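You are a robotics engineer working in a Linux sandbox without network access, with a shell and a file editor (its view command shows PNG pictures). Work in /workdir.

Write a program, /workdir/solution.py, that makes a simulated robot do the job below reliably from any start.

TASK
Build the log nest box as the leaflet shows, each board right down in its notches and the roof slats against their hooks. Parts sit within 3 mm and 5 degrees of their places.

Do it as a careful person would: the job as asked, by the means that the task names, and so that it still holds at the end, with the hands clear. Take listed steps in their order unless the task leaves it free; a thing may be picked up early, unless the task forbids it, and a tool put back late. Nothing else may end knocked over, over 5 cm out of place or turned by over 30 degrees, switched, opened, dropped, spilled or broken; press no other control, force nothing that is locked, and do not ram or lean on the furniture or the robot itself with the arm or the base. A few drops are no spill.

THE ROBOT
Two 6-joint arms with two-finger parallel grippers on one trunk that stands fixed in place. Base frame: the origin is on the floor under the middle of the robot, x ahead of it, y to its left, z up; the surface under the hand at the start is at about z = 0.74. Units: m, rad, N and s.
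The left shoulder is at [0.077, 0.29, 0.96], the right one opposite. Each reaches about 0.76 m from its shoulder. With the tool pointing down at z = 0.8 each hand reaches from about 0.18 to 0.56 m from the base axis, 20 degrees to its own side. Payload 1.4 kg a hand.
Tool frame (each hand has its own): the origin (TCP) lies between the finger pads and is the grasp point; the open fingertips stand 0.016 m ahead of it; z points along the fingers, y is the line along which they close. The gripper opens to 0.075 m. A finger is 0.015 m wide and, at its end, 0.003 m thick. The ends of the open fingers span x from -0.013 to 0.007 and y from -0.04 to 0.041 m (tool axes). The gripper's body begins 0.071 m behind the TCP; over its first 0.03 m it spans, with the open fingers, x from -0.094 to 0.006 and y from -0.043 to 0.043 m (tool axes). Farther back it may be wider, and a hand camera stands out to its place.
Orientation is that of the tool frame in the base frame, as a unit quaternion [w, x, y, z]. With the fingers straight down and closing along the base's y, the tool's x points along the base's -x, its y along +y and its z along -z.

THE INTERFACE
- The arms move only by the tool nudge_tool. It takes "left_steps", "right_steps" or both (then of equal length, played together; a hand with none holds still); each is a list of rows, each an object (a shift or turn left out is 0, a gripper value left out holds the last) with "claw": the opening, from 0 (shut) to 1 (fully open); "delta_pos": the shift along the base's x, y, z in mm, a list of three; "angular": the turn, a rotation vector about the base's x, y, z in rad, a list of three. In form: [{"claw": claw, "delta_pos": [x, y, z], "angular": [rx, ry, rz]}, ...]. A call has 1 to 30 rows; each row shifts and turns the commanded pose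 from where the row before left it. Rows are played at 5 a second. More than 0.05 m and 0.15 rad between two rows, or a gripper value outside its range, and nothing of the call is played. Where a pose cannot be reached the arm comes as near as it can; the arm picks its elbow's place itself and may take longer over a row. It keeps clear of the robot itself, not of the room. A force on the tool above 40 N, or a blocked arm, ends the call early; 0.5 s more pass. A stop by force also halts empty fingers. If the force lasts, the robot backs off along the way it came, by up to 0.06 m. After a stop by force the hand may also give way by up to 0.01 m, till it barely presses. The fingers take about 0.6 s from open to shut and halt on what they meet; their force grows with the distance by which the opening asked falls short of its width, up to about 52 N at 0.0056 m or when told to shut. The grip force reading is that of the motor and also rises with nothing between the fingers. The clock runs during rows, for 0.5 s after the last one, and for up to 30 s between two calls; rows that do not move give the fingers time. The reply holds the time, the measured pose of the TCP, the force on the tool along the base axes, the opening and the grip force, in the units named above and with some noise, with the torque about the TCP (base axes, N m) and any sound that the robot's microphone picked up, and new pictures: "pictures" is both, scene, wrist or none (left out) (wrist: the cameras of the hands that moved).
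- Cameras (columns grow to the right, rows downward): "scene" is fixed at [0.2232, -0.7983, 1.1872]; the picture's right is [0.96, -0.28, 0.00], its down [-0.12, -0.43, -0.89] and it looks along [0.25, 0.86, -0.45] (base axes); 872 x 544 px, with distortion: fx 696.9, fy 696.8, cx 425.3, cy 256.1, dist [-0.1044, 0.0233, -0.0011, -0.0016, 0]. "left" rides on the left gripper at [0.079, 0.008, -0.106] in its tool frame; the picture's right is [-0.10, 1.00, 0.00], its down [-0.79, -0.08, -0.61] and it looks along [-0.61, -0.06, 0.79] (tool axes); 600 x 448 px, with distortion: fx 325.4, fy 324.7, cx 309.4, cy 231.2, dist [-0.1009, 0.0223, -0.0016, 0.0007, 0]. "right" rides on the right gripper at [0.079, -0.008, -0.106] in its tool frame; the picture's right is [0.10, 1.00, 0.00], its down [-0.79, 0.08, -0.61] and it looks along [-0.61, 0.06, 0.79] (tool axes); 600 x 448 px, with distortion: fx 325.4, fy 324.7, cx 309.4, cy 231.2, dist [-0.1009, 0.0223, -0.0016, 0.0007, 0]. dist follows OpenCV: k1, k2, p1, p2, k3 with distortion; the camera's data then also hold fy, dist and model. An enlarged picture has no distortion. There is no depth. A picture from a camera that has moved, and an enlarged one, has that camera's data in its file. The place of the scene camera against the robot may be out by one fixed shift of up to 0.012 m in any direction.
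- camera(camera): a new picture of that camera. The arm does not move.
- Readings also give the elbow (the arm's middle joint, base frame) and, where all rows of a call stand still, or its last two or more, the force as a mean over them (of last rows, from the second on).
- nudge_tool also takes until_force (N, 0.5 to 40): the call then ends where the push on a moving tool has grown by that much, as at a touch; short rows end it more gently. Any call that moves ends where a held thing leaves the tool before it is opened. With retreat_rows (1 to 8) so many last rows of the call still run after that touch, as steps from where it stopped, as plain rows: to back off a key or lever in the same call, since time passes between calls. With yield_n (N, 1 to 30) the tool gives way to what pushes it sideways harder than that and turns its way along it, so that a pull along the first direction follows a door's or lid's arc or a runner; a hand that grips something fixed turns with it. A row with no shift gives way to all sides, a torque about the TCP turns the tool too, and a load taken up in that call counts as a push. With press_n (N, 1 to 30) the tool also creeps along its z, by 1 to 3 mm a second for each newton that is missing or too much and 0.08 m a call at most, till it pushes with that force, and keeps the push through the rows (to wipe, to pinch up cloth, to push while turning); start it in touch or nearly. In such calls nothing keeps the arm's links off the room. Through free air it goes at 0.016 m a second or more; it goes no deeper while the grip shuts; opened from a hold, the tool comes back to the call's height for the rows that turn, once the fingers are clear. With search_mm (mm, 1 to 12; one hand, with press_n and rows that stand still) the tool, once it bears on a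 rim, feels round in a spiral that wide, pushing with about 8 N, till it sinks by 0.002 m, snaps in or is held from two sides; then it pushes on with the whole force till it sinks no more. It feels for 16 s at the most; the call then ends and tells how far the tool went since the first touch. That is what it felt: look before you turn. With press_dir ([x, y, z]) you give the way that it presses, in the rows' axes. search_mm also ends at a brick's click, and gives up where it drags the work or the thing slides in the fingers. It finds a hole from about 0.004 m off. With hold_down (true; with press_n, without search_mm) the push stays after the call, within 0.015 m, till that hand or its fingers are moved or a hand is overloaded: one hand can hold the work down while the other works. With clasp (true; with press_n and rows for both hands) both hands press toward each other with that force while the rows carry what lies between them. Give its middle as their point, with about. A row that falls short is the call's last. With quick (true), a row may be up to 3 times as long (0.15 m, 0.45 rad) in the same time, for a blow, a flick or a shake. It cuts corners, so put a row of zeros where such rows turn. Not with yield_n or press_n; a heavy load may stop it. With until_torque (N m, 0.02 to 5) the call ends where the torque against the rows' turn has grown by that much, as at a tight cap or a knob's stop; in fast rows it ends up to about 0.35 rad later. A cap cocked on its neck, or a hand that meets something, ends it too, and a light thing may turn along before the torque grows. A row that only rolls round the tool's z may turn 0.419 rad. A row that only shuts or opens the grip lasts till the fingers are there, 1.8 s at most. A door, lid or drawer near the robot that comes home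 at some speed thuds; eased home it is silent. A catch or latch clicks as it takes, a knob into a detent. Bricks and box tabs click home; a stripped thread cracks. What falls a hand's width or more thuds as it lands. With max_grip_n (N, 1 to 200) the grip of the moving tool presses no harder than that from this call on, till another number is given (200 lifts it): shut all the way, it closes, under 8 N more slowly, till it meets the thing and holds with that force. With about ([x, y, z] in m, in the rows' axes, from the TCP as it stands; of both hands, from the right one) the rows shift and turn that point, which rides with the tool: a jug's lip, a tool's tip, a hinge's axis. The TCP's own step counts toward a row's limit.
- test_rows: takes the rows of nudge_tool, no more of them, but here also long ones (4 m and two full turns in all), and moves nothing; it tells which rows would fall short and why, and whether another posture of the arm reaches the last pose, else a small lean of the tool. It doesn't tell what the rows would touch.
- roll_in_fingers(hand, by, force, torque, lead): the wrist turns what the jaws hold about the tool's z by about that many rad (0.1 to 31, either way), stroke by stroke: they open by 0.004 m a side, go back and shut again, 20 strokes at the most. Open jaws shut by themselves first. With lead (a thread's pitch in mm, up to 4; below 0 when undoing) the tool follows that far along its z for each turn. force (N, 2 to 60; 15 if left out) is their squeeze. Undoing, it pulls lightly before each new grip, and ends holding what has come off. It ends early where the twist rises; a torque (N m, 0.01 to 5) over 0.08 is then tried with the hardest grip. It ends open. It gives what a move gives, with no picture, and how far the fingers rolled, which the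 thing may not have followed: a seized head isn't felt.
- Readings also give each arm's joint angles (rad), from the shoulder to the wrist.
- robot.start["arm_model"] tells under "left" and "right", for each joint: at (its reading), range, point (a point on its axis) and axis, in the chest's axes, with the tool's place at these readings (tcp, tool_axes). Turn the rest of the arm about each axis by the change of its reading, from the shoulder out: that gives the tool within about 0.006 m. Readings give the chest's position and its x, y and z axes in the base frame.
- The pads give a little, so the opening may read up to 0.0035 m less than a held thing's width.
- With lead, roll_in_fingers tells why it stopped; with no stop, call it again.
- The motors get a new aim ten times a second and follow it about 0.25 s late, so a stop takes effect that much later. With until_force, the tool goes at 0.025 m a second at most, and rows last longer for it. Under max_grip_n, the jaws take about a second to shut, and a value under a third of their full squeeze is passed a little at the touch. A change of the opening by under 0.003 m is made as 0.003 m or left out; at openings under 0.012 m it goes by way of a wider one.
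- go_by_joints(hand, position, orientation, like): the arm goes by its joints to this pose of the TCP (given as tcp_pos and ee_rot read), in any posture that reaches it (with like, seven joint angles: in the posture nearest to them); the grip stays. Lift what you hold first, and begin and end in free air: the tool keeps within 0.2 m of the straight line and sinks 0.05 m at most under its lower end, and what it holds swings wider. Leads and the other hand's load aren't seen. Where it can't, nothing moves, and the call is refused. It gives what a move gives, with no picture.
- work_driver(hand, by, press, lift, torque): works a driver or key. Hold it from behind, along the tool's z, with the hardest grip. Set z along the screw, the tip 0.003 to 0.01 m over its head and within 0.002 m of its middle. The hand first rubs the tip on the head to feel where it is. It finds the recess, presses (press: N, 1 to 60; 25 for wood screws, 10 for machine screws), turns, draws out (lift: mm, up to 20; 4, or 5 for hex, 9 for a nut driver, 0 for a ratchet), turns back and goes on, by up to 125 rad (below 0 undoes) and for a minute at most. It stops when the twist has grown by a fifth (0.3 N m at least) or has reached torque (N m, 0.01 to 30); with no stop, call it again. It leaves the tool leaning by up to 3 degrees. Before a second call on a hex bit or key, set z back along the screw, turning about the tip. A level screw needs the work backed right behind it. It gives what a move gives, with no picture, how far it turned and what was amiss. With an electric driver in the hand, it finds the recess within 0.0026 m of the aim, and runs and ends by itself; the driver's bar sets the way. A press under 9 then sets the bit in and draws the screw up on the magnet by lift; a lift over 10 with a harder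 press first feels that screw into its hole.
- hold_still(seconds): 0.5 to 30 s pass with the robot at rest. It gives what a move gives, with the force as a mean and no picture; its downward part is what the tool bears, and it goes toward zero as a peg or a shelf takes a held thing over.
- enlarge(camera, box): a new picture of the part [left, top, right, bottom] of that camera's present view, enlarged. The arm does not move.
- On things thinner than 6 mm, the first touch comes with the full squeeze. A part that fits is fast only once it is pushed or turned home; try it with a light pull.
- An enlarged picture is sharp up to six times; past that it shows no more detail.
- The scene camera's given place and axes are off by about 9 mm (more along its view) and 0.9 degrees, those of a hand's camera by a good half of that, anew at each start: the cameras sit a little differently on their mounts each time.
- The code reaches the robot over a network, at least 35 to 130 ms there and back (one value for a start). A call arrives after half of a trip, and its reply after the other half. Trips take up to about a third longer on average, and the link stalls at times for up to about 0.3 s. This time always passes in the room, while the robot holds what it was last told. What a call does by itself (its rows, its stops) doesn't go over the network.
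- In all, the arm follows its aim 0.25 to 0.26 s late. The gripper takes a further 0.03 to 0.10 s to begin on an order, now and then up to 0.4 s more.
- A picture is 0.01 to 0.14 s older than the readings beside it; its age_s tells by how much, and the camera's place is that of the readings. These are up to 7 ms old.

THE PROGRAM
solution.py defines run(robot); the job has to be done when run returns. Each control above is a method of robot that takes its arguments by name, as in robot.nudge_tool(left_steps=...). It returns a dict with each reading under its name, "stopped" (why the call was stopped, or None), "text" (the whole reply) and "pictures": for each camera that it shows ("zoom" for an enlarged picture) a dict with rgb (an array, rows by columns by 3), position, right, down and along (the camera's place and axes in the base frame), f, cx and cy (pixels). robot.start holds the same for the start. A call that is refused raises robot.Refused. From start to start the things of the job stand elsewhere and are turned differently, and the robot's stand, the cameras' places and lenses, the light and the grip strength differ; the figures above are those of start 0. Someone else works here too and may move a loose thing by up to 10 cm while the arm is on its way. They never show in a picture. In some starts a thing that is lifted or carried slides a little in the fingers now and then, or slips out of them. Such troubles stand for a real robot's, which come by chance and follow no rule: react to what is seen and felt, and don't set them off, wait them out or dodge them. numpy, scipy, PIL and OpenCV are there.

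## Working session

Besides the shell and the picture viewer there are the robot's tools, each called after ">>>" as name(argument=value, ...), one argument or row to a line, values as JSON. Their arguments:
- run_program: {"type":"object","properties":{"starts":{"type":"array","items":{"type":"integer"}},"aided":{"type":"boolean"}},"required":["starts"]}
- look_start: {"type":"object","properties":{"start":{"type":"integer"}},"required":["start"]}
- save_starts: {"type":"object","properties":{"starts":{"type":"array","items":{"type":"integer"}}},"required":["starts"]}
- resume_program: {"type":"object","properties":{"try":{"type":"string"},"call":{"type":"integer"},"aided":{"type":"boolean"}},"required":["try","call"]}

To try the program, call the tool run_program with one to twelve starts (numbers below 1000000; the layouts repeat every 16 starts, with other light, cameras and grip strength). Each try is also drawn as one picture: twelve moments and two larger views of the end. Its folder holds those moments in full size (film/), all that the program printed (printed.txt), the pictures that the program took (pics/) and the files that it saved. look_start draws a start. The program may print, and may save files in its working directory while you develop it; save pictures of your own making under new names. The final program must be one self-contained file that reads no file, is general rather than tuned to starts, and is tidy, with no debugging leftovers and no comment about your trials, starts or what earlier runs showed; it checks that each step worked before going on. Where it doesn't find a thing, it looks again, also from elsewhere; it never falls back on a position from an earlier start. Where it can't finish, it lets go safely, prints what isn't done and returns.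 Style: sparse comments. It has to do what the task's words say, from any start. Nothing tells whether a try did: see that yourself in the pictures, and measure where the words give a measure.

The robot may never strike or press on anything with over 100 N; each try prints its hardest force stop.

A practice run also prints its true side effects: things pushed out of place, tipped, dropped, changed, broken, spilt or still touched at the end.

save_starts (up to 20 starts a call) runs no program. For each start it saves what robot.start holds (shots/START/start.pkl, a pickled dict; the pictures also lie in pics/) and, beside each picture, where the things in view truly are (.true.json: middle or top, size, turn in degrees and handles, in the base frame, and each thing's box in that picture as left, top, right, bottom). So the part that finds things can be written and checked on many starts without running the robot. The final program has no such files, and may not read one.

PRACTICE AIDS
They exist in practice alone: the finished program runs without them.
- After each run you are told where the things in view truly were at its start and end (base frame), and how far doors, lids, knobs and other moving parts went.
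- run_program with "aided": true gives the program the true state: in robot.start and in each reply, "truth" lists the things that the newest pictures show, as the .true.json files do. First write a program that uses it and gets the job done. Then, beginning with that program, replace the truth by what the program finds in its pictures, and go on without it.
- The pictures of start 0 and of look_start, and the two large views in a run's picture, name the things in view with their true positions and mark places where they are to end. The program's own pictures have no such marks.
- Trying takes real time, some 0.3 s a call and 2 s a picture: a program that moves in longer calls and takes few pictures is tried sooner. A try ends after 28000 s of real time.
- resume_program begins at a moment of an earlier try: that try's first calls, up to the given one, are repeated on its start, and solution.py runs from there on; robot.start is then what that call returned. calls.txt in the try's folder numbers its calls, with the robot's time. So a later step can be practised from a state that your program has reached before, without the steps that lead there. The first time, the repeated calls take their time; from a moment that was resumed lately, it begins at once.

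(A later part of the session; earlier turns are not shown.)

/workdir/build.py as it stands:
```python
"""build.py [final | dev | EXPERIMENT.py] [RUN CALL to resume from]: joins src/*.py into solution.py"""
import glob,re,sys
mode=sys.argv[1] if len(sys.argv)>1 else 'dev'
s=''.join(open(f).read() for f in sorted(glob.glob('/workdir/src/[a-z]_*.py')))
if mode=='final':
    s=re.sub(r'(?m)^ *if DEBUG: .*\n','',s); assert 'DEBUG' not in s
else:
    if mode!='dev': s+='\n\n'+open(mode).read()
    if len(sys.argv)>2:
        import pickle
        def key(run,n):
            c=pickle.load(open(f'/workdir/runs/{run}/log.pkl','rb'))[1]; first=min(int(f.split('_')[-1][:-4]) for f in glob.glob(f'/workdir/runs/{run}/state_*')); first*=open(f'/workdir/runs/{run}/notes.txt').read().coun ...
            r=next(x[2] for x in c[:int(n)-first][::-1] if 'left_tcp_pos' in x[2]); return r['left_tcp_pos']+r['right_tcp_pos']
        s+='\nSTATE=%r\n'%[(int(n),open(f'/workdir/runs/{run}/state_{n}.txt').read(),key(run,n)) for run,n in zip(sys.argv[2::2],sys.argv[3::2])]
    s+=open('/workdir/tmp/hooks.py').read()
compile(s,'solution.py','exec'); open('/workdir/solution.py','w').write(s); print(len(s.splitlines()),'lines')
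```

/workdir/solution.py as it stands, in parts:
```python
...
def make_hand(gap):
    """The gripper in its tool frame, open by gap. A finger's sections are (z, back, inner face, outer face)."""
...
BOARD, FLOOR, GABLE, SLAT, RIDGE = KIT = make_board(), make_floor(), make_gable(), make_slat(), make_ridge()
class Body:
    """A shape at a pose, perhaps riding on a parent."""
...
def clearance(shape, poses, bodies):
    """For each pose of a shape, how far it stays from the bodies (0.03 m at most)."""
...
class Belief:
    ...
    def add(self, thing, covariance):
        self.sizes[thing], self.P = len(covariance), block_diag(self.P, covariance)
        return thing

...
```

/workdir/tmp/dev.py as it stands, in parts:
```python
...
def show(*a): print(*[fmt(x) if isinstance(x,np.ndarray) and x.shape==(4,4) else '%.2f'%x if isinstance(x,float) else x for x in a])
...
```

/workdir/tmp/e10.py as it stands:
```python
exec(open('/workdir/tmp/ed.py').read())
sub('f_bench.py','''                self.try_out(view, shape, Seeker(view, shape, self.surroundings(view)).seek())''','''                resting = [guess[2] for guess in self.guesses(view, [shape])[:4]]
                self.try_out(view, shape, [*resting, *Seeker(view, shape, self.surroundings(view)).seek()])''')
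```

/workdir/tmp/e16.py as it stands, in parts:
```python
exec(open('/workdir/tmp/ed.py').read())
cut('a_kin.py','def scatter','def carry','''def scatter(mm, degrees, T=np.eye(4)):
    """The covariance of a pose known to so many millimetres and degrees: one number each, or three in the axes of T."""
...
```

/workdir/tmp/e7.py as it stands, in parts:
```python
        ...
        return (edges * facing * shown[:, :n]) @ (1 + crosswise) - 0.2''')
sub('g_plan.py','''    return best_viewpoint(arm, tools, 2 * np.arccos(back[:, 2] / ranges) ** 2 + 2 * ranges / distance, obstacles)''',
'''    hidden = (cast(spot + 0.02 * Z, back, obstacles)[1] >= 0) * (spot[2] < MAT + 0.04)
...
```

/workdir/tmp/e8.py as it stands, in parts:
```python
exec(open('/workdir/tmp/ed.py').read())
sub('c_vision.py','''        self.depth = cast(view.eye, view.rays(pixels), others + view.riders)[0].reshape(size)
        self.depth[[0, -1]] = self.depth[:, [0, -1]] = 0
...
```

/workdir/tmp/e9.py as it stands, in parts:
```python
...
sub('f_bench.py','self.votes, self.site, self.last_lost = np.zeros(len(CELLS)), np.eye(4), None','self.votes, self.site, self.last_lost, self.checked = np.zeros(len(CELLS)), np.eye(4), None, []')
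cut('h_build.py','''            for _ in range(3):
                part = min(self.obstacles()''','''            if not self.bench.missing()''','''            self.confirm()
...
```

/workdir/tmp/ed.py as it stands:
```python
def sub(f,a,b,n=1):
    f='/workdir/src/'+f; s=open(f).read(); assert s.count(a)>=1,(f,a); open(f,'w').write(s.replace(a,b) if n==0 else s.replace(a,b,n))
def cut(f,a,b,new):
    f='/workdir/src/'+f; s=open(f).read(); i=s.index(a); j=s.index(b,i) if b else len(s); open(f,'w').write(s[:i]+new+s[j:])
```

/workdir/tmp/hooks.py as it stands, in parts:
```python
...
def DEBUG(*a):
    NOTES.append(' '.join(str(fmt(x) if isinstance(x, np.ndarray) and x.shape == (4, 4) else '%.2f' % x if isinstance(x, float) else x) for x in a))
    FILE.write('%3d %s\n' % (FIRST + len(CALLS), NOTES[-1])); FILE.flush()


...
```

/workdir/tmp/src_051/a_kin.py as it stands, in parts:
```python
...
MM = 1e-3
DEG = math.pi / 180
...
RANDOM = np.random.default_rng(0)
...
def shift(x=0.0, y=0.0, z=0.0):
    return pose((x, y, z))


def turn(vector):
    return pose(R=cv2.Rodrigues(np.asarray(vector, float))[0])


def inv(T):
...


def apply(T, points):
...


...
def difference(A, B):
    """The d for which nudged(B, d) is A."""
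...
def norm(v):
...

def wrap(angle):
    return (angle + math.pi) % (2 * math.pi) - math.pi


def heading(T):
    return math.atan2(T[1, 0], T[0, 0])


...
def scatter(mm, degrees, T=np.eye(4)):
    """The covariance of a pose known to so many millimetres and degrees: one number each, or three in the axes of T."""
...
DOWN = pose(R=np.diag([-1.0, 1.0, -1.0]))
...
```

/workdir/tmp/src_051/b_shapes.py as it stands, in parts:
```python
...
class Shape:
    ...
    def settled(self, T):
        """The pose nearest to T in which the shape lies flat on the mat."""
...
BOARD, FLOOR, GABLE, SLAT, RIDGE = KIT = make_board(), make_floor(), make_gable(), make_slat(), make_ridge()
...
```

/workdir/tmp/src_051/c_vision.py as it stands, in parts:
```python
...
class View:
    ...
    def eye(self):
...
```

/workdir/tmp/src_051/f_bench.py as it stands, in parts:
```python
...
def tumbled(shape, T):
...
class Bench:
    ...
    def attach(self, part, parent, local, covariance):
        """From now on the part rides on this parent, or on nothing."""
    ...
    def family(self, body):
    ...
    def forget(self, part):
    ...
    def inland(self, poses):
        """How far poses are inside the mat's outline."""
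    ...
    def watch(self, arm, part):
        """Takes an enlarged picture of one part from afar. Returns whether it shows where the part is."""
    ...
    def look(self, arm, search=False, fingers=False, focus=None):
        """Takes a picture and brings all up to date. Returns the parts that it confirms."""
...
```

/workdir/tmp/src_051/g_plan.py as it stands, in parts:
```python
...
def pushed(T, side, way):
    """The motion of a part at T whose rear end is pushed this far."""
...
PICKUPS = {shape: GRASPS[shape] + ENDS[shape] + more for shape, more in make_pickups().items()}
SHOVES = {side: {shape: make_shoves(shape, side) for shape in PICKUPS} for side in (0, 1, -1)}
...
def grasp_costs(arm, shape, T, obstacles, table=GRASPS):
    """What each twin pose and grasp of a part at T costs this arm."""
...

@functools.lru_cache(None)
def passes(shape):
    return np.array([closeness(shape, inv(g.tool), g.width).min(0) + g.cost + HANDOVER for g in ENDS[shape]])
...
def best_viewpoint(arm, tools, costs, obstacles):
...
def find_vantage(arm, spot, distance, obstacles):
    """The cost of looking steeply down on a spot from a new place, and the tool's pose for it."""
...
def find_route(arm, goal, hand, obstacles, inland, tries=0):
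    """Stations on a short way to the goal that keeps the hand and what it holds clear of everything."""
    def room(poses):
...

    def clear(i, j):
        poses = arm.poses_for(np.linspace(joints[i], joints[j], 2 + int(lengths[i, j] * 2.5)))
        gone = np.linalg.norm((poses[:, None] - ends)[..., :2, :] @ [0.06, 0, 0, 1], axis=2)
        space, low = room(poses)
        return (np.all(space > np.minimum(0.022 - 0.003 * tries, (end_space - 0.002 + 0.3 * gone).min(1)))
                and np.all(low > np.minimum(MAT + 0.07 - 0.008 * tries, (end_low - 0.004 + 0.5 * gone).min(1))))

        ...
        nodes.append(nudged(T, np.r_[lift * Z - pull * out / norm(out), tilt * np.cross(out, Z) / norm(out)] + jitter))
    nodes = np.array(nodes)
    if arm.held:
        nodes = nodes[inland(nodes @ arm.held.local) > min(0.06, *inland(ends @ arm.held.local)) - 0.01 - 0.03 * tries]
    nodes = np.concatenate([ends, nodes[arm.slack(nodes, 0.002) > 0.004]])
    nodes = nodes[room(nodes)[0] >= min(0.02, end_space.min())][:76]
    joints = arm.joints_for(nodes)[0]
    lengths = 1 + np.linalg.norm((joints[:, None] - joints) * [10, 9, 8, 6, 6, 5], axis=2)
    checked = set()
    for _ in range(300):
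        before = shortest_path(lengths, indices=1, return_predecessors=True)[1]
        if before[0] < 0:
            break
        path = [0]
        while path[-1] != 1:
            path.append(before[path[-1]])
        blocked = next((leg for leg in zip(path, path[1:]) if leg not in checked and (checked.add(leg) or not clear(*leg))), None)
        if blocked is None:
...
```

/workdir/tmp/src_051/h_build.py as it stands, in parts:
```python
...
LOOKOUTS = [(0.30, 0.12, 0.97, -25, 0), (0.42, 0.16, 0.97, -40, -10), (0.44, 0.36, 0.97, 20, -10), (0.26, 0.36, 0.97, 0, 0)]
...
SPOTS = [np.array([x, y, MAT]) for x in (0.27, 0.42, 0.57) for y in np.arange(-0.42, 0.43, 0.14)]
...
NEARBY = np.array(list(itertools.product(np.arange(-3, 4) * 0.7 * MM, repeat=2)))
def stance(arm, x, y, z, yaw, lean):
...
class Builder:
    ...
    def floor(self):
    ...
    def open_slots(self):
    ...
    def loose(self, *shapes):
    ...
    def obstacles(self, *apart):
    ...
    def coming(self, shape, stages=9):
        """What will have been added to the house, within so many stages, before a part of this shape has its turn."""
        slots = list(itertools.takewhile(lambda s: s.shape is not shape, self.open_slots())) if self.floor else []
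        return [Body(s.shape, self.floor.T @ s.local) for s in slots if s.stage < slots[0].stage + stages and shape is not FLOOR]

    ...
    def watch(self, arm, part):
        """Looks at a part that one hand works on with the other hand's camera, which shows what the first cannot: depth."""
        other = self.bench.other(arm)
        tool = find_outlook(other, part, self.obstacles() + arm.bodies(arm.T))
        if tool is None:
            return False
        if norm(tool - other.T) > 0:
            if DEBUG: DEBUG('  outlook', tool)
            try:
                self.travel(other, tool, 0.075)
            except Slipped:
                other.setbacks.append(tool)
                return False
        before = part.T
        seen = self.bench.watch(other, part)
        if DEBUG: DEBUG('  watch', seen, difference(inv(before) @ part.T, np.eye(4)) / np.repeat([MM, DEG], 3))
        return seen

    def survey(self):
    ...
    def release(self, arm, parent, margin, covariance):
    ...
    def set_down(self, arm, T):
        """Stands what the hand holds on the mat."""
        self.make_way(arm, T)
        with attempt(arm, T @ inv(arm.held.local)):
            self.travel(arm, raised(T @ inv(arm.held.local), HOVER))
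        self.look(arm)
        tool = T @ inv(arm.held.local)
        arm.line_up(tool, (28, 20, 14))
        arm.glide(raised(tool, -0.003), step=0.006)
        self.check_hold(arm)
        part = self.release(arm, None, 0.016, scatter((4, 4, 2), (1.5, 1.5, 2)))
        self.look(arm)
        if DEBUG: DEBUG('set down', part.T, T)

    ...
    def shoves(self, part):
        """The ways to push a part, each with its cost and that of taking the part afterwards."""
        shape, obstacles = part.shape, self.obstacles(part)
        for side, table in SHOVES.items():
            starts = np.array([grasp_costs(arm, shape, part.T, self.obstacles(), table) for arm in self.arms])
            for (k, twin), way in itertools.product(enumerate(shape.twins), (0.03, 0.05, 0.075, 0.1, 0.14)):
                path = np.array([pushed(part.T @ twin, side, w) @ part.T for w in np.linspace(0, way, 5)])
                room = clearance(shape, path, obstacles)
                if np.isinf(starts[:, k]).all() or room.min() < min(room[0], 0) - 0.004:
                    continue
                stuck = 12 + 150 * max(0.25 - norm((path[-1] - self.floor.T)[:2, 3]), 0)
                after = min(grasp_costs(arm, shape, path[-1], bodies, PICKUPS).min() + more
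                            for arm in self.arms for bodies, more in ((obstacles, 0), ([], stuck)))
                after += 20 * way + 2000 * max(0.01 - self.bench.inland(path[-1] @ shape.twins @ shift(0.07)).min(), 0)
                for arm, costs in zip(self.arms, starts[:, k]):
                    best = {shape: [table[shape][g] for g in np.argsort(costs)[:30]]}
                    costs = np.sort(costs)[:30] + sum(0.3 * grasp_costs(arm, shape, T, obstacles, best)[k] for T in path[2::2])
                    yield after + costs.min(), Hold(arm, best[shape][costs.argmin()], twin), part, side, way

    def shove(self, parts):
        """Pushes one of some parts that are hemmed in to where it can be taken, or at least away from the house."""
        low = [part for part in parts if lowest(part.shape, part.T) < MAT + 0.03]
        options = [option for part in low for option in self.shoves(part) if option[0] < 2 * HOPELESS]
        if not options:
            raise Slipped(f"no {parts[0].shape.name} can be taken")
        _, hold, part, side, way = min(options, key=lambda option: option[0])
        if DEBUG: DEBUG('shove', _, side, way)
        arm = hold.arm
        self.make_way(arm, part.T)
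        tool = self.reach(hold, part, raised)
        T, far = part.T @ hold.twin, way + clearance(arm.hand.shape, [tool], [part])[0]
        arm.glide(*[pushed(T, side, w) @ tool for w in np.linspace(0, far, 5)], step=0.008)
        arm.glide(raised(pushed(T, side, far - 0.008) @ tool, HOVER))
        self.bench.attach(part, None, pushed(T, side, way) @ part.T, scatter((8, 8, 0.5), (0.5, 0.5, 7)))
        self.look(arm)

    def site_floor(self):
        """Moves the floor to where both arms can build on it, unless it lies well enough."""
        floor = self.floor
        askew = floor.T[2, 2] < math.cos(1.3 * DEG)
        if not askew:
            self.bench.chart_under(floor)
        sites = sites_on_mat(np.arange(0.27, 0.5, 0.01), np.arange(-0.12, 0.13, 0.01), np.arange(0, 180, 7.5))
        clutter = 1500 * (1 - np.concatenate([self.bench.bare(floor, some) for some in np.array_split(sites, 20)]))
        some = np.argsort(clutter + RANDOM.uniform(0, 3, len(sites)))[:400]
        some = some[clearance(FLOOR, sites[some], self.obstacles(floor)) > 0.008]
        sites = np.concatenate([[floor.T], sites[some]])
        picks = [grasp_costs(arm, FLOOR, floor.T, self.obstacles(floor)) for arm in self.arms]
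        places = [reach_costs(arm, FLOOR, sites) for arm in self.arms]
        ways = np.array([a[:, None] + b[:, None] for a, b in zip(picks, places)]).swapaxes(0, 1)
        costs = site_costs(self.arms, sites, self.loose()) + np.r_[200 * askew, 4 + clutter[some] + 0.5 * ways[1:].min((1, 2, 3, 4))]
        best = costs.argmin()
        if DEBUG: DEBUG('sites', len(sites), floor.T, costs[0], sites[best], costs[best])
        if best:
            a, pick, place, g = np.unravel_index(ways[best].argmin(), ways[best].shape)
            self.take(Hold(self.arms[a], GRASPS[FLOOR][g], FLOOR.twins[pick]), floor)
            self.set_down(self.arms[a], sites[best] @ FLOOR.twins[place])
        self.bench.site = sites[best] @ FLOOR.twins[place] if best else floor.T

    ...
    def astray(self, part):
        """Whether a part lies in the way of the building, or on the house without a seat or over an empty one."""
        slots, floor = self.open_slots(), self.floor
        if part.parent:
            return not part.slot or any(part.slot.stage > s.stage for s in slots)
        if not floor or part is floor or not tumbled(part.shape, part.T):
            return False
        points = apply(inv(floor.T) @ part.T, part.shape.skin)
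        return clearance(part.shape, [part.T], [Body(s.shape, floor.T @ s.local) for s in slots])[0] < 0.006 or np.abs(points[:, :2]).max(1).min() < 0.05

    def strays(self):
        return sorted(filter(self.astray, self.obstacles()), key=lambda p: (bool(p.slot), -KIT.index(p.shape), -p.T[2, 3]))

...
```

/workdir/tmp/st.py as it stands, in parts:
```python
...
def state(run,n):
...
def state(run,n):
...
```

View /workdir/tmp/a.png

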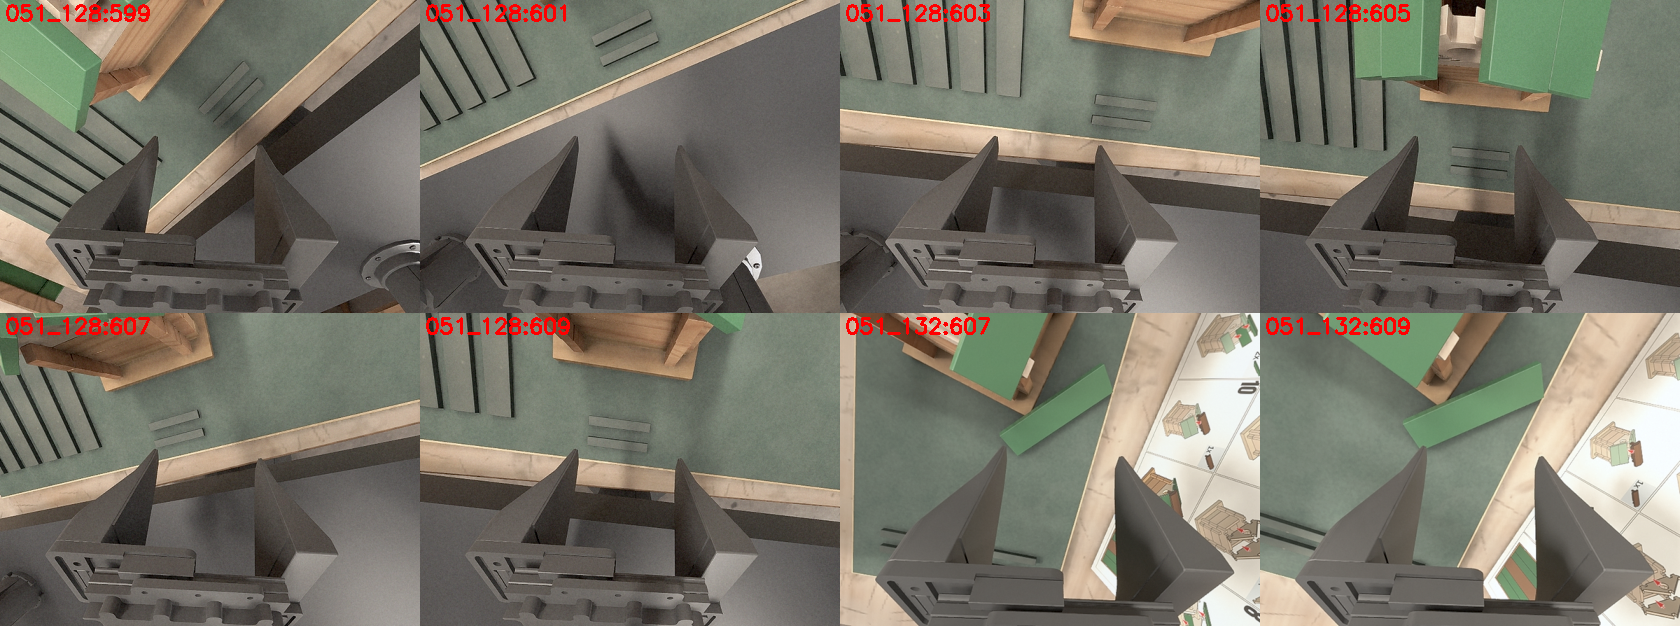

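```bash
cd /workdir && cat > tmp/e11.py <<'E'
exec(open('/workdir/tmp/ed.py').read())
sub('h_build.py','''                after = min(grasp_costs(arm, shape, path[-1], bodies, PICKUPS).min() + more''','''                end = shape.settled(path[-1]) if room[-1] > 0.008 else path[-1]
                after = min(grasp_costs(arm, shape, end, bodies, PICKUPS).min() + more''')
sub('h_build.py','''        self.bench.attach(part, None, pushed(T, side, way) @ part.T, scatter((8, 8, 0.5), (0.5, 0.5, 7)))
''','''        if tumbled(part.shape, part.T):
            return self.bench.forget(part)
        self.bench.attach(part, None, pushed(T, side, way) @ part.T, scatter((8, 8, 0.5), (0.5, 0.5, 7)))
''')
E
python tmp/e11.py; cat > tmp/t114.py <<'E'
exec(open('/workdir/tmp/ep.py').read())
J=state('051_start132',619); DEBUG=show
p=J.loose(SLAT)[0]; show(p.T,p.trust,J.bench.inland(p.T@SLAT.twins@shift(.07)))
for arm in J.arms:
    for obs in ([],J.obstacles(p)):
        c=grasp_costs(arm,SLAT,p.T,obs,PICKUPS); show(arm.side,c.min(),np.isfinite(c).sum())
    for s in SHOVES: show(s,grasp_costs(arm,SLAT,p.T,J.obstacles(),SHOVES[s]).min(1))
for o in sorted(J.shoves(p),key=lambda o:o[0])[:6]: show(o[0],o[1].arm.side,o[1].twin[0,0],o[3],o[4])
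E
python tmp/t114.py; F="refind|slid|line|watch|outlook|wriggle"; python tmp/n.py 051_start124 | grep -Ev "$F" | grep -A40 "DROPPED gable" | cut -c1-170 | head -42; for r in 128 129; do python tmp/n.py 051_start$r | grep -Ev "$F" | grep -B5 -A4 "fingers missed" | cut -c1-170; done
```

```text
(479.5 -185.4 759.2 | -142.4 tilt 26.4) 100 [0.12 0.02]
left inf 0
left inf 0
0 [inf inf]
1 [inf inf]
-1 [inf inf]
right inf 0
right inf 0
0 [1.66 0.87]
1 [1.99  inf]
-1 [ inf 2.25]
4.72 right 1.00 0 0.14
5.19 right -1.00 -1 0.07
5.53 right -1.00 -1 0.10
5.73 right -1.00 -1 0.05
6.43 right -1.00 -1 0.03
46.65 right 1.00 1 0.05
404 DROPPED gable 3 14
405 lost gable (478.9 -401.8 824.7 | 5.5 t1.1)
405 TROUBLE a gable slipped out of the right hand
405 inspect [478.8 -401.7 750] right (490.4 -366.2 895.8 | -97.2 t19.1)
407 found gable (459.8 -425.9 757 | -4.8 t71.5) 41.3 0 16 False
407 inspect [461 -410.2 762.2] right (477.5 -412.5 872.2 | -145.2 t7.8)
409 choose gable 5 7.1
411 take right gable (459.8 -425.8 755.7 | -4.7 t69) tool (472.5 -401.7 778.1 | 175.3 t21) moved [0 -0.3 0.3]
415 gap 75 [-0.3 1.1 9.7] [-0.5 -0.1 -0.6]
417 TROUBLE the fingers missed the gable
417 choose gable 5 7.3
419 take right gable (459.8 -425.7 755.3 | -4.8 t68.4) tool (466.8 -401.6 778.7 | 167.6 t29.1) moved [-0 -0.1 0]
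422 gap 61.6 [0.9 -0.9 1.6] [0.1 -0 -0]
425 DROPPED gable 2 19
426 lost gable (480.9 -392.8 822.5 | 173.4 t65.9)
426 TROUBLE a gable slipped out of the right hand
426 inspect [480.9 -392.8 750] right (494.6 -362 897.5 | -106.9 t17.8)
428 found gable (461.3 -428 756.5 | -12 t74.1) 33.8 0 16 False
428 inspect [464.5 -412.3 761] right (464 -399.9 872 | -131 t6.4)
430 choose gable 5 7.6
432 take right gable (461.5 -427.7 755.8 | -12 t71.4) tool (471.7 -403.7 777.9 | 161.3 t27) moved [-0.1 -0.1 0]
436 gap 74.6 [5.2 1.3 8.9] [-0.6 0.4 -0.6]
438 TROUBLE the fingers missed the gable
438 choose gable 5 9.0
440 take right gable (461.6 -427.6 755.5 | -12.2 t71.2) tool (449.7 -398.5 776.7 | 153.7 t41.9) moved [0 0 -0]
444 gap 74.4 [7.4 0.6 7.2] [-0.6 0.8 -0.6]
446 TROUBLE the fingers missed the gable
446 choose gable 5 10.1
448 take right gable (461.6 -427.6 755.4 | -12.2 t71.1) tool (456.9 -400.3 777.5 | 164.6 t21.4) moved [-0 0 0]
453 gap 61.6 [2.6 -0.2 9.2] [-0.5 0.1 -0.4]
459 take left gable (452.6 157.3 888.9 | 143 t43.7) tool (420.2 203.9 926.4 | 172.8 t44.8) moved [-0.3 -0.4 0.6]
462 gap 11 [-0.9 0.3 -0.5] [-0.1 -0.2 0]
470 take right gable (428.1 88.7 906.1 | -89.8 t29) tool (410.9 53.4 938 | -69.2 t45.7) moved [-0.1 -0.4 -0.2]
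473 gap 11 [0.7 -0.6 0.5] [0.4 0.1 0.2]
480 hover True [-1.6 2.2 41.4]
483 entry True [0.2 -1.1 32.9]
491 down [0.4 0.1 0.9] [0 -0.1 -0.1] play [-0.1 -1]
491 square [0.5 -0.8 -0]
492 square [0.5 -0.8 -0]
493 square [0.5 -0.8 -0]
498 placed [0.5 -0.7 0.9] [-0.1 -0.1 -0.2] 0 (467.6 -105.3 749.5 | 78.8 t0)
498 choose gable 5 2.4
484 found slat (428.7 -89.5 768.3 | 11 t88.6) 40.2 0 16 False
484 inspect [428.9 -90.7 768.2] right (410.9 -115.5 884.9 | 112.9 t11.4)
486 choose slat 7 8.4
488 take right slat (429.3 -90.5 767.6 | 10.5 t89.3) tool (492.6 -82.7 779.9 | -169.5 t0.9) moved [0.6 -1.2 -1.7]
492 gap 33.5 [-5.7 2.5 -6.4] [0.1 -0.5 -0]
494 TROUBLE the fingers missed the slat
494 choose slat 7 9.7
496 take right slat (428.7 -89.9 769.2 | 10.7 t89.5) tool (358.2 -107.1 781.1 | -169.8 t46) moved [-0.2 -0.1 -0.8]
500 gap 9.2 [-1.4 -0.8 -0.5] [0.2 0 0.1]
509 set down (425.3 -176.3 769 | 80.6 t89.9) (425 -175 769 | 80 t90)
521 take right slat (503.7 -179.9 754.3 | 3.5 t0) tool (487.4 -180.9 769.4 | -176.5 t10) moved [0 -0 -0]
525 lost slat (503.7 -179.9 754.3 | 3.5 t0)
525 lost slat (334.1 -190.4 754.2 | -176.5 t0.1)
525 found slat (510.9 -149.7 754 | -179.9 t0.1) 34.1 0 16 True
525 gap 55.9 [3 -2.3 10.4] [0.9 0.1 -0.1]
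527 TROUBLE the fingers missed the slat
527 inspect [510.8 -149.7 755.3] right (521.4 -185.6 869 | 97.6 t17.9)
529 inspect [334 -190.3 750] right (359.9 -222.3 894 | 120.1 t19.7)
531 found slat (333.8 -190.4 754 | -176.5 t0) 40.1 0 16 True
531 inspect [333.7 -190.4 755.3] right (331.7 -183.8 877 | 128.7 t3)
```

```bash
cd /workdir && python build.py final && awk 'length>128{print FILENAME":"FNR": "length": "$0}' solution.py | cut -c1-200; python - <<'E'
import re,ast,collections
s=open('/workdir/solution.py').read(); t=ast.parse(s)
words=collections.Counter(re.findall(r'[A-Za-z_]\w*',s))
print('once:',[n.name for n in ast.walk(t) if isinstance(n,(ast.FunctionDef,ast.ClassDef)) and words[n.name]<2])
print('consts:',[w for w,c in words.items() if w.isupper() and len(w)>2 and c<2])
for f in ast.walk(t):
    if isinstance(f,ast.FunctionDef):
        st={n.id for n in ast.walk(f) if isinstance(n,ast.Name) and isinstance(n.ctx,ast.Store)}|{a.arg for a in f.args.args}
        ld={n.id for n in ast.walk(f) if isinstance(n,ast.Name) and isinstance(n.ctx,ast.Load)}
        if st-ld-{'_','self'}: print(f.name,st-ld-{'_','self'})
print(collections.Counter(len(l)//10*10 for l in s.splitlines() if len(l)>100))
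E
grep -n "^ *#" solution.py
```

```text
2386 lines
solution.py:772: 129:     weight = sum((index == k) * np.where(low & (b.shape is not SLAT and b.T[2, 2] > 0.9), 0.01, 1) for k, b in enumerate(bodies))
solution.py:1160: 134:             poor = [s < 0.35 * d or s < 0.6 * d and purity(view, self.family(p), others) < 0.35 for p, d, s in zip(leads, due, shown)]
solution.py:1181: 139:             if shown > share * due + 3 + 3 * (share < 0.6) and norm((part.T - start)[:3, 3]) >= way and purity(view, family, others) > 0.5:
solution.py:1413: 130:     hands = {lean: shift(z=0.06 * MM * abs(lean)) @ DOWN @ turn(Y * lean * DEG) @ shift(-1.5 * MM, 0, -16 * MM) for lean in leans}
solution.py:1448: 133:         places = [(low[0] + (9 if side else -gap), middle - side * (width / 2 + gap), min(0.3 * high[2], 12)) for gap in (15, 9, 22)]
solution.py:1614: 129:     R = Rotation.from_euler("ZYZ", RANDOM.uniform(*zip((-math.pi, math.pi), tilts, (-math.pi, math.pi)), (count, 3))).as_matrix()
solution.py:1635: 134:     return best_viewpoint(arm, tools, 2 * np.arccos(back[:, 2] / ranges) ** 2 + 2 * ranges / distance + 2 * hidden + stale, obstacles)
solution.py:1674: 136:     for share, straight, lift, pull, tilt in RANDOM.uniform([-0.6, 0, 0, -0.03, -0.1], [1.6, 1, 0.2, 0.1, 0.6], (240 + 100 * tries, 5)):
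solution.py:1696: 130:         blocked = next((leg for leg in zip(path, path[1:]) if leg not in checked and (checked.add(leg) or not clear(*leg))), None)
solution.py:1768: 129:         return [Body(s.shape, self.floor.T @ s.local) for s in slots if s.stage < slots[0].stage + stages and shape is not FLOOR]
solution.py:2020: 133:         costs = site_costs(self.arms, sites, self.loose()) + np.r_[200 * askew, 4 + clutter[some] + 0.5 * ways[1:].min((1, 2, 3, 4))]
solution.py:2137: 130:             aside = min(NEARBY, key=lambda a: (norm(a) / 0.0015) ** 2 + sum(2.5 * 0.5 ** (norm(a - m) / MM) ** 2 for m in misses))
solution.py:2290: 153:         return clearance(part.shape, [part.T], [Body(s.shape, floor.T @ s.local) for s in slots])[0] < 0.006 or np.abs(points[:, :2]).max(1).min() < 0.05
solution.py:2321: 141:         elif len(self.bench.family(self.floor)) == 1 and norm(difference(self.floor.T, self.bench.site) * [1, 1, 1, 0.5, 0.5, 0.05]) > 0.012:
once: ['wrap', 'run']
consts: ['INTER_LINEAR', 'BORDER_REPLICATE', 'INTER_AREA', 'CV_32F', 'MORPH_CLOSE', 'MORPH_OPEN', 'ZYZ']
watch {'before'}
set_down {'part'}
Counter({100: 121, 110: 111, 120: 46, 130: 9, 150: 1, 140: 1})
22:# ---------------------------------------------------------------- rigid motions
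105:# ---------------------------------------------------------------- arm kinematics
189:# ---------------------------------------------------------------- shapes of the parts and the hand (mm)
191:# Shades are ranges of log brightness, red over green and green over blue, all against the mat's.
385:# ---------------------------------------------------------------- pictures and edge fitting
625:        # Bright faces look a little wider than they are; that must not pass for nearness.
782:# ---------------------------------------------------------------- what is known, and how well
855:# ---------------------------------------------------------------- one arm
921:        # The robot limits the joints by their readings; their stops limit the true angles.
1061:# ---------------------------------------------------------------- finding and following the parts
1388:# ---------------------------------------------------------------- the house, and ways to take hold of its parts
1506:    # The robot guards its trunk by its readings, not by where the hand truly is.
1705:# ---------------------------------------------------------------- the job
1770:    # ------------------------------------------------------------ going and looking
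1853:    # ------------------------------------------------------------ taking and letting go
2028:    # ------------------------------------------------------------ fitting parts into the house
```

```bash
cd /workdir && cat > tmp/e12.py <<'E'
exec(open('/workdir/tmp/ed.py').read())
cut('a_kin.py','def wrap(','def heading','')
sub('c_vision.py','''    weight = sum((index == k) * np.where(low & (b.shape is not SLAT and b.T[2, 2] > 0.9), 0.01, 1) for k, b in enumerate(bodies))''',
'''    racked = [low & (b.shape is not SLAT and b.T[2, 2] > 0.9) for b in bodies]
    weight = sum((index == k) * np.where(hidden, 0.01, 1) for k, hidden in enumerate(racked))''')
sub('f_bench.py','others) < 0.35 for p, d, s in zip','others) < 0.35\n                    for p, d, s in zip')
sub('f_bench.py','''            if shown > share * due + 3 + 3 * (share < 0.6) and norm((part.T - start)[:3, 3]) >= way and purity''','''            elsewhere = norm((part.T - start)[:3, 3]) >= way
            if elsewhere and shown > share * due + 3 + 3 * (share < 0.6) and purity''')
sub('g_plan.py','''    hands = {lean: shift(z=0.06 * MM * abs(lean)) @ DOWN @ turn(Y * lean * DEG) @ shift(-1.5 * MM, 0, -16 * MM) for''','''    from_tips = shift(-1.5 * MM, 0, -16 * MM)
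    hands = {lean: shift(z=0.06 * MM * abs(lean)) @ DOWN @ turn(Y * lean * DEG) @ from_tips for''')
sub('g_plan.py','min(0.3 * high[2], 12)) for gap','min(0.3 * high[2], 12))\n                  for gap')
sub('g_plan.py','''    R = Rotation.from_euler("ZYZ", RANDOM.uniform(*zip((-math.pi, math.pi), tilts, (-math.pi, math.pi)), (count, 3))).as_matrix()''',
'''    angles = RANDOM.uniform([-math.pi, tilts[0], -math.pi], [math.pi, tilts[1], math.pi], (count, 3))
    R = Rotation.from_euler("ZYZ", angles).as_matrix()''')
sub('g_plan.py','''    return best_viewpoint(arm, tools, 2 * np.arccos(back[:, 2] / ranges) ** 2 + 2 * ranges / distance + 2 * hidden + stale, obstacles)''',
'''    costs = 2 * np.arccos(back[:, 2] / ranges) ** 2 + 2 * ranges / distance + 2 * hidden + stale
    return best_viewpoint(arm, tools, costs, obstacles)''')
sub('g_plan.py','''    for share, straight, lift, pull, tilt in RANDOM.uniform([-0.6, 0, 0, -0.03, -0.1], [1.6, 1, 0.2, 0.1, 0.6], (240 + 100 * tries, 5)):''',
'''    detours = RANDOM.uniform([-0.6, 0, 0, -0.03, -0.1], [1.6, 1, 0.2, 0.1, 0.6], (240 + 100 * tries, 5))
    for share, straight, lift, pull, tilt in detours:''')
sub('g_plan.py','''leg not in checked and (checked.add(leg) or not clear(*leg)))''','''not clear(*leg))''')
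sub('g_plan.py','''    checked = set()
''','')
sub('g_plan.py','''    def clear(i, j):''','''    @functools.lru_cache(None)
    def clear(i, j):''')
sub('h_build.py','''        slots = list(itertools.takewhile(lambda s: s.shape is not shape, self.open_slots())) if self.floor else []
        return [Body(s.shape, self.floor.T @ s.local) for s in slots if s.stage < slots[0].stage + stages and shape is not FLOOR]''',
'''        if not self.floor or shape is FLOOR:
            return []
        slots = list(itertools.takewhile(lambda s: s.shape is not shape, self.open_slots()))
        return [Body(s.shape, self.floor.T @ s.local) for s in slots if s.stage < slots[0].stage + stages]''')
sub('h_build.py','''self.loose()) + np.r_[200''','''self.loose())
        costs += np.r_[200''')
sub('h_build.py','''            aside = min(NEARBY, key=lambda a: (norm(a) / 0.0015) ** 2 + sum(2.5 * 0.5 ** (norm(a - m) / MM) ** 2 for m in misses))''',
'''            costs = [(norm(a) / 0.0015) ** 2 + sum(2.5 * 0.5 ** (norm(a - m) / MM) ** 2 for m in misses) for a in NEARBY]
            aside = NEARBY[np.argmin(costs)]''')
cut('h_build.py','''        slots, floor = self.open_slots(), self.floor
        if part.parent''','    def strays','''        if part.parent:
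            return not part.slot or any(part.slot.stage > s.stage for s in self.open_slots())
        if self.floor in (None, part) or not tumbled(part.shape, part.T):
            return False
        points = apply(inv(self.floor.T) @ part.T, part.shape.skin)
        return np.abs(points[:, :2]).max(1).min() < 0.05 or clearance(part.shape, [part.T], self.coming(None))[0] < 0.006

''')
sub('h_build.py','''        elif len(self.bench.family(self.floor)) == 1 and norm(difference(self.floor.T, self.bench.site) * [1, 1, 1, 0.5, 0.5, 0.05]) > 0.012:''','''        elif not self.sited():''')
sub('h_build.py','''    def site_floor(self):''','''    def sited(self):
        off = difference(self.floor.T, self.bench.site) * [1, 1, 1, 0.5, 0.5, 0.05]
        return norm(off) <= 0.012 or len(self.bench.family(self.floor)) > 1

    def site_floor(self):''')
sub('h_build.py','''        before = part.T
        seen = self.bench.watch(other, part)
        if DEBUG: DEBUG('  watch', seen, difference(inv(before) @ part.T, np.eye(4)) / np.repeat([MM, DEG], 3))
        return seen
''','''        return self.bench.watch(other, part)
''')
sub('h_build.py','''        part = self.release(arm, None, 0.016, scatter((4, 4, 2), (1.5, 1.5, 2)))
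        self.look(arm)
''','''        part = self.release(arm, None, 0.016, scatter((4, 4, 2), (1.5, 1.5, 2)))
        self.look(arm, focus=part)
''')
E
python tmp/e12.py && python build.py final && awk 'length>124{print FNR": "length": "$0}' solution.py | cut -c1-160; python build.py dev; cp -r src tmp/src_052; python tmp/t114.py | tail -2; cat > tmp/t115.py <<'E'
exec(open('/workdir/tmp/st.py').read())
for r,n in (('047_start114',89),('051_start132',619),('051_start124',409)):
    J=state(r,n); print([p.shape.name for p in J.strays()],J.sited(),len(J.coming(SLAT)))
    a=J.arms[0]; print(len(find_route(a,stance(a,*LOOKOUTS[1]),make_hand(75),J.obstacles(),J.bench.inland)),find_vantage(a,SPOTS[4],.27,J.obstacles())[0])
E
python tmp/t115.py; OMP_NUM_THREADS=1 python tmp/t112.py 2 121:383 | tail -1
```

```text
2395 lines
182: 125:         return self.point[0] + np.stack([points[..., 0] * np.cos(swing), points[..., 0] * np.sin(swing), points[..., 2]], -1)
198: 126:     """A union of convex pieces with their shades, the edges that a camera can see on it, and the ways in which it can lie."""
305: 127:     cap, keel = [(-21, 24.6), (21, 24.6), (21, 33.2), (0, 40.6), (-21, 33.2)], mirrored(notch(0, 1, 8) + [(72, 0), (72, 24.6)])
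314: 125:     sections = [(16, -3.8, 0, 2.6), (9, -11.1, 0, 3.9), (-11, -28.6, 0.7, 7.4), (-48, -62.1, 3.2, 22.8), (-62, -72, 3.5, 25)]
333: 125: TRUNK = make_solid("trunk", (-200, 160, -480, 480, 600, 868), (0, 118, 240, 360, 868, 1000), (0, 118, -360, -240, 868, 1000))
682: 125:     """Random poses, at any tilt and height, that lay a long edge of a shape on one of some straight edges in the picture."""
861: 127:     USUAL = 1e-3 * np.ravel([[0, 0, 0, 55, 0, 0], [0, 0.8, 1, 12, 4, 0], [-2, 0, 0, 0, -1, 0], [15, 0, -2, 0, -7, 0], [0] * 6])
882: 125:         return pose(reply[self.side + "_tcp_pos"], Rotation.from_quat(np.roll(reply[self.side + "_ee_rot"], -1)).as_matrix())
889: 128:         return np.array([np.cross(places[k:] - p, weights[k:]).sum(0) @ a for k, p, a in zip((0, 0, 1, 2, 3, 3), points, axes)])
1011: 125:         way = np.cumsum(np.maximum(np.linalg.norm(moves[:, :3], axis=1) / step, np.linalg.norm(moves[:, 3:], axis=1) / 0.13))
1073: 128:     return scatter((28, 0.3, 0.3), 0.3, part.local) + (scatter((3, 0, 3), (0, 3, 0)) if held else scatter((1, 1, 0), (0, 0, 1)))
1170: 125:         """Seeks a part all over some spreads. Takes the best place some way off where over this share of its edges shows."""
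1411: 125:     """Grasps with the fingertips at (x, y, z) mm, in a part's axes rolled about its length, at various leans of the hand."""
1606: 127:         room = [room_for(giver, hand, mine, obstacles + taker.bodies(yours[0])[1:]), clearance(shape, mine @ local, obstacles),
1622: 128:     hand, costs = make_hand(75), costs + arm.reluctance(tools) + 0.15 * np.linalg.norm(arm.joints_for(tools)[0] - arm.q, axis=1)
1642: 127:     """A tool pose, well off to the arm's own side, from which the camera sees all of a part at a low angle, and not end on."""
1848: 126:         spots = SPOTS if first is None else [*(np.r_[first[:2], MAT] + AROUND), *sorted(SPOTS, key=lambda s: norm(s - first))]
1959: 127:         costs = strain(arm, tools, 0.008) + 4 * (tools[:, 2, 2] + 1) + 5 * np.abs(poses[:, 1, 3]) + 2 * self.bench.peril(poses)
1989: 127:                     costs = np.sort(costs)[:30] + sum(0.3 * grasp_costs(arm, shape, T, obstacles, best)[k] for T in path[2::2])
2121: 127:         """Lowers the held part lightly. For as long as it stands on a rim, twists it to and fro and steers it to its place."""
2275: 127:         now, later = (np.min([grasp_costs(arm, part.shape, part.T, self.obstacles(part) + more, PICKUPS) for arm in self.arms])
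2520 lines
6.43 right -1.00 -1 0.03
46.65 right 1.00 1 0.05
121 383 slat 180 | 386(3s):slat [1, 0, 0] t180 r57 | 388(0s):slat [1, 0, 0] t180 r100Traceback (most recent call last):
  File "/workdir/tmp/t115.py", line 3, in <module>
    J=state(r,n); print([p.shape.name for p in J.strays()],J.sited(),len(J.coming(SLAT)))
  File "<string>", line 23, in state
  File "<string>", line 11, in state
  File "<string>", line 8, in state
FileNotFoundError: [Errno 2] No such file or directory: '/workdir/runs/047_start114/state_89.txt'
```

```bash
cd /workdir && ls runs/047_start114 | grep state | head -30; cat tmp/t115.py; wc -l solution.py
```

```text
state_111.txt
state_85.txt
state_93.txt
exec(open('/workdir/tmp/st.py').read())
for r,n in (('047_start114',89),('051_start132',619),('051_start124',409)):
    J=state(r,n); print([p.shape.name for p in J.strays()],J.sited(),len(J.coming(SLAT)))
    a=J.arms[0]; print(len(find_route(a,stance(a,*LOOKOUTS[1]),make_hand(75),J.obstacles(),J.bench.inland)),find_vantage(a,SPOTS[4],.27,J.obstacles())[0])
2520 solution.py
```

```bash
cd /workdir && ls runs/051_start132 | grep state | tr '\n' ' '; ls runs/051_start124 | grep state | tr '\n' ' '; sed -i "s/('047_start114',89)/('047_start114',93)/" tmp/t115.py && OMP_NUM_THREADS=1 python tmp/t115.py; python build.py dev; wc -l solution.py
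```

```text
state_124.txt state_155.txt state_187.txt state_20.txt state_214.txt state_243.txt state_272.txt state_300.txt state_342.txt state_371.txt state_389.txt state_414.txt state_422.txt state_427.txt state_457.txt state_485.txt state_510.txt state_530.txt state_542.txt state_563.txt state_570.txt state_596.txt state_604.txt state_611.txt state_615.txt state_619.txt state_623.txt state_627.txt state_631.txt state_635.txt state_639.txt state_643.txt state_647.txt state_651.txt state_655.txt state_80.txt state_94.txt state_116.txt state_146.txt state_176.txt state_20.txt state_203.txt state_213.txt state_218.txt state_245.txt state_274.txt state_283.txt state_288.txt state_308.txt state_330.txt state_364.txt state_395.txt state_405.txt state_409.txt state_417.txt state_426.txt state_430.txt state_438.txt state_446.txt state_465.txt state_476.txt state_498.txt state_527.txt state_552.txt state_571.txt state_593.txt state_60.txt state_628.txt state_648.txt state_678.txt state_88.txt ['wall board'] True 12
1 2.2231922899334595
[] True 0
1 2.2619568458039314
[] True 2
1 2.2538889158964786
2520 lines
2520 solution.py
```

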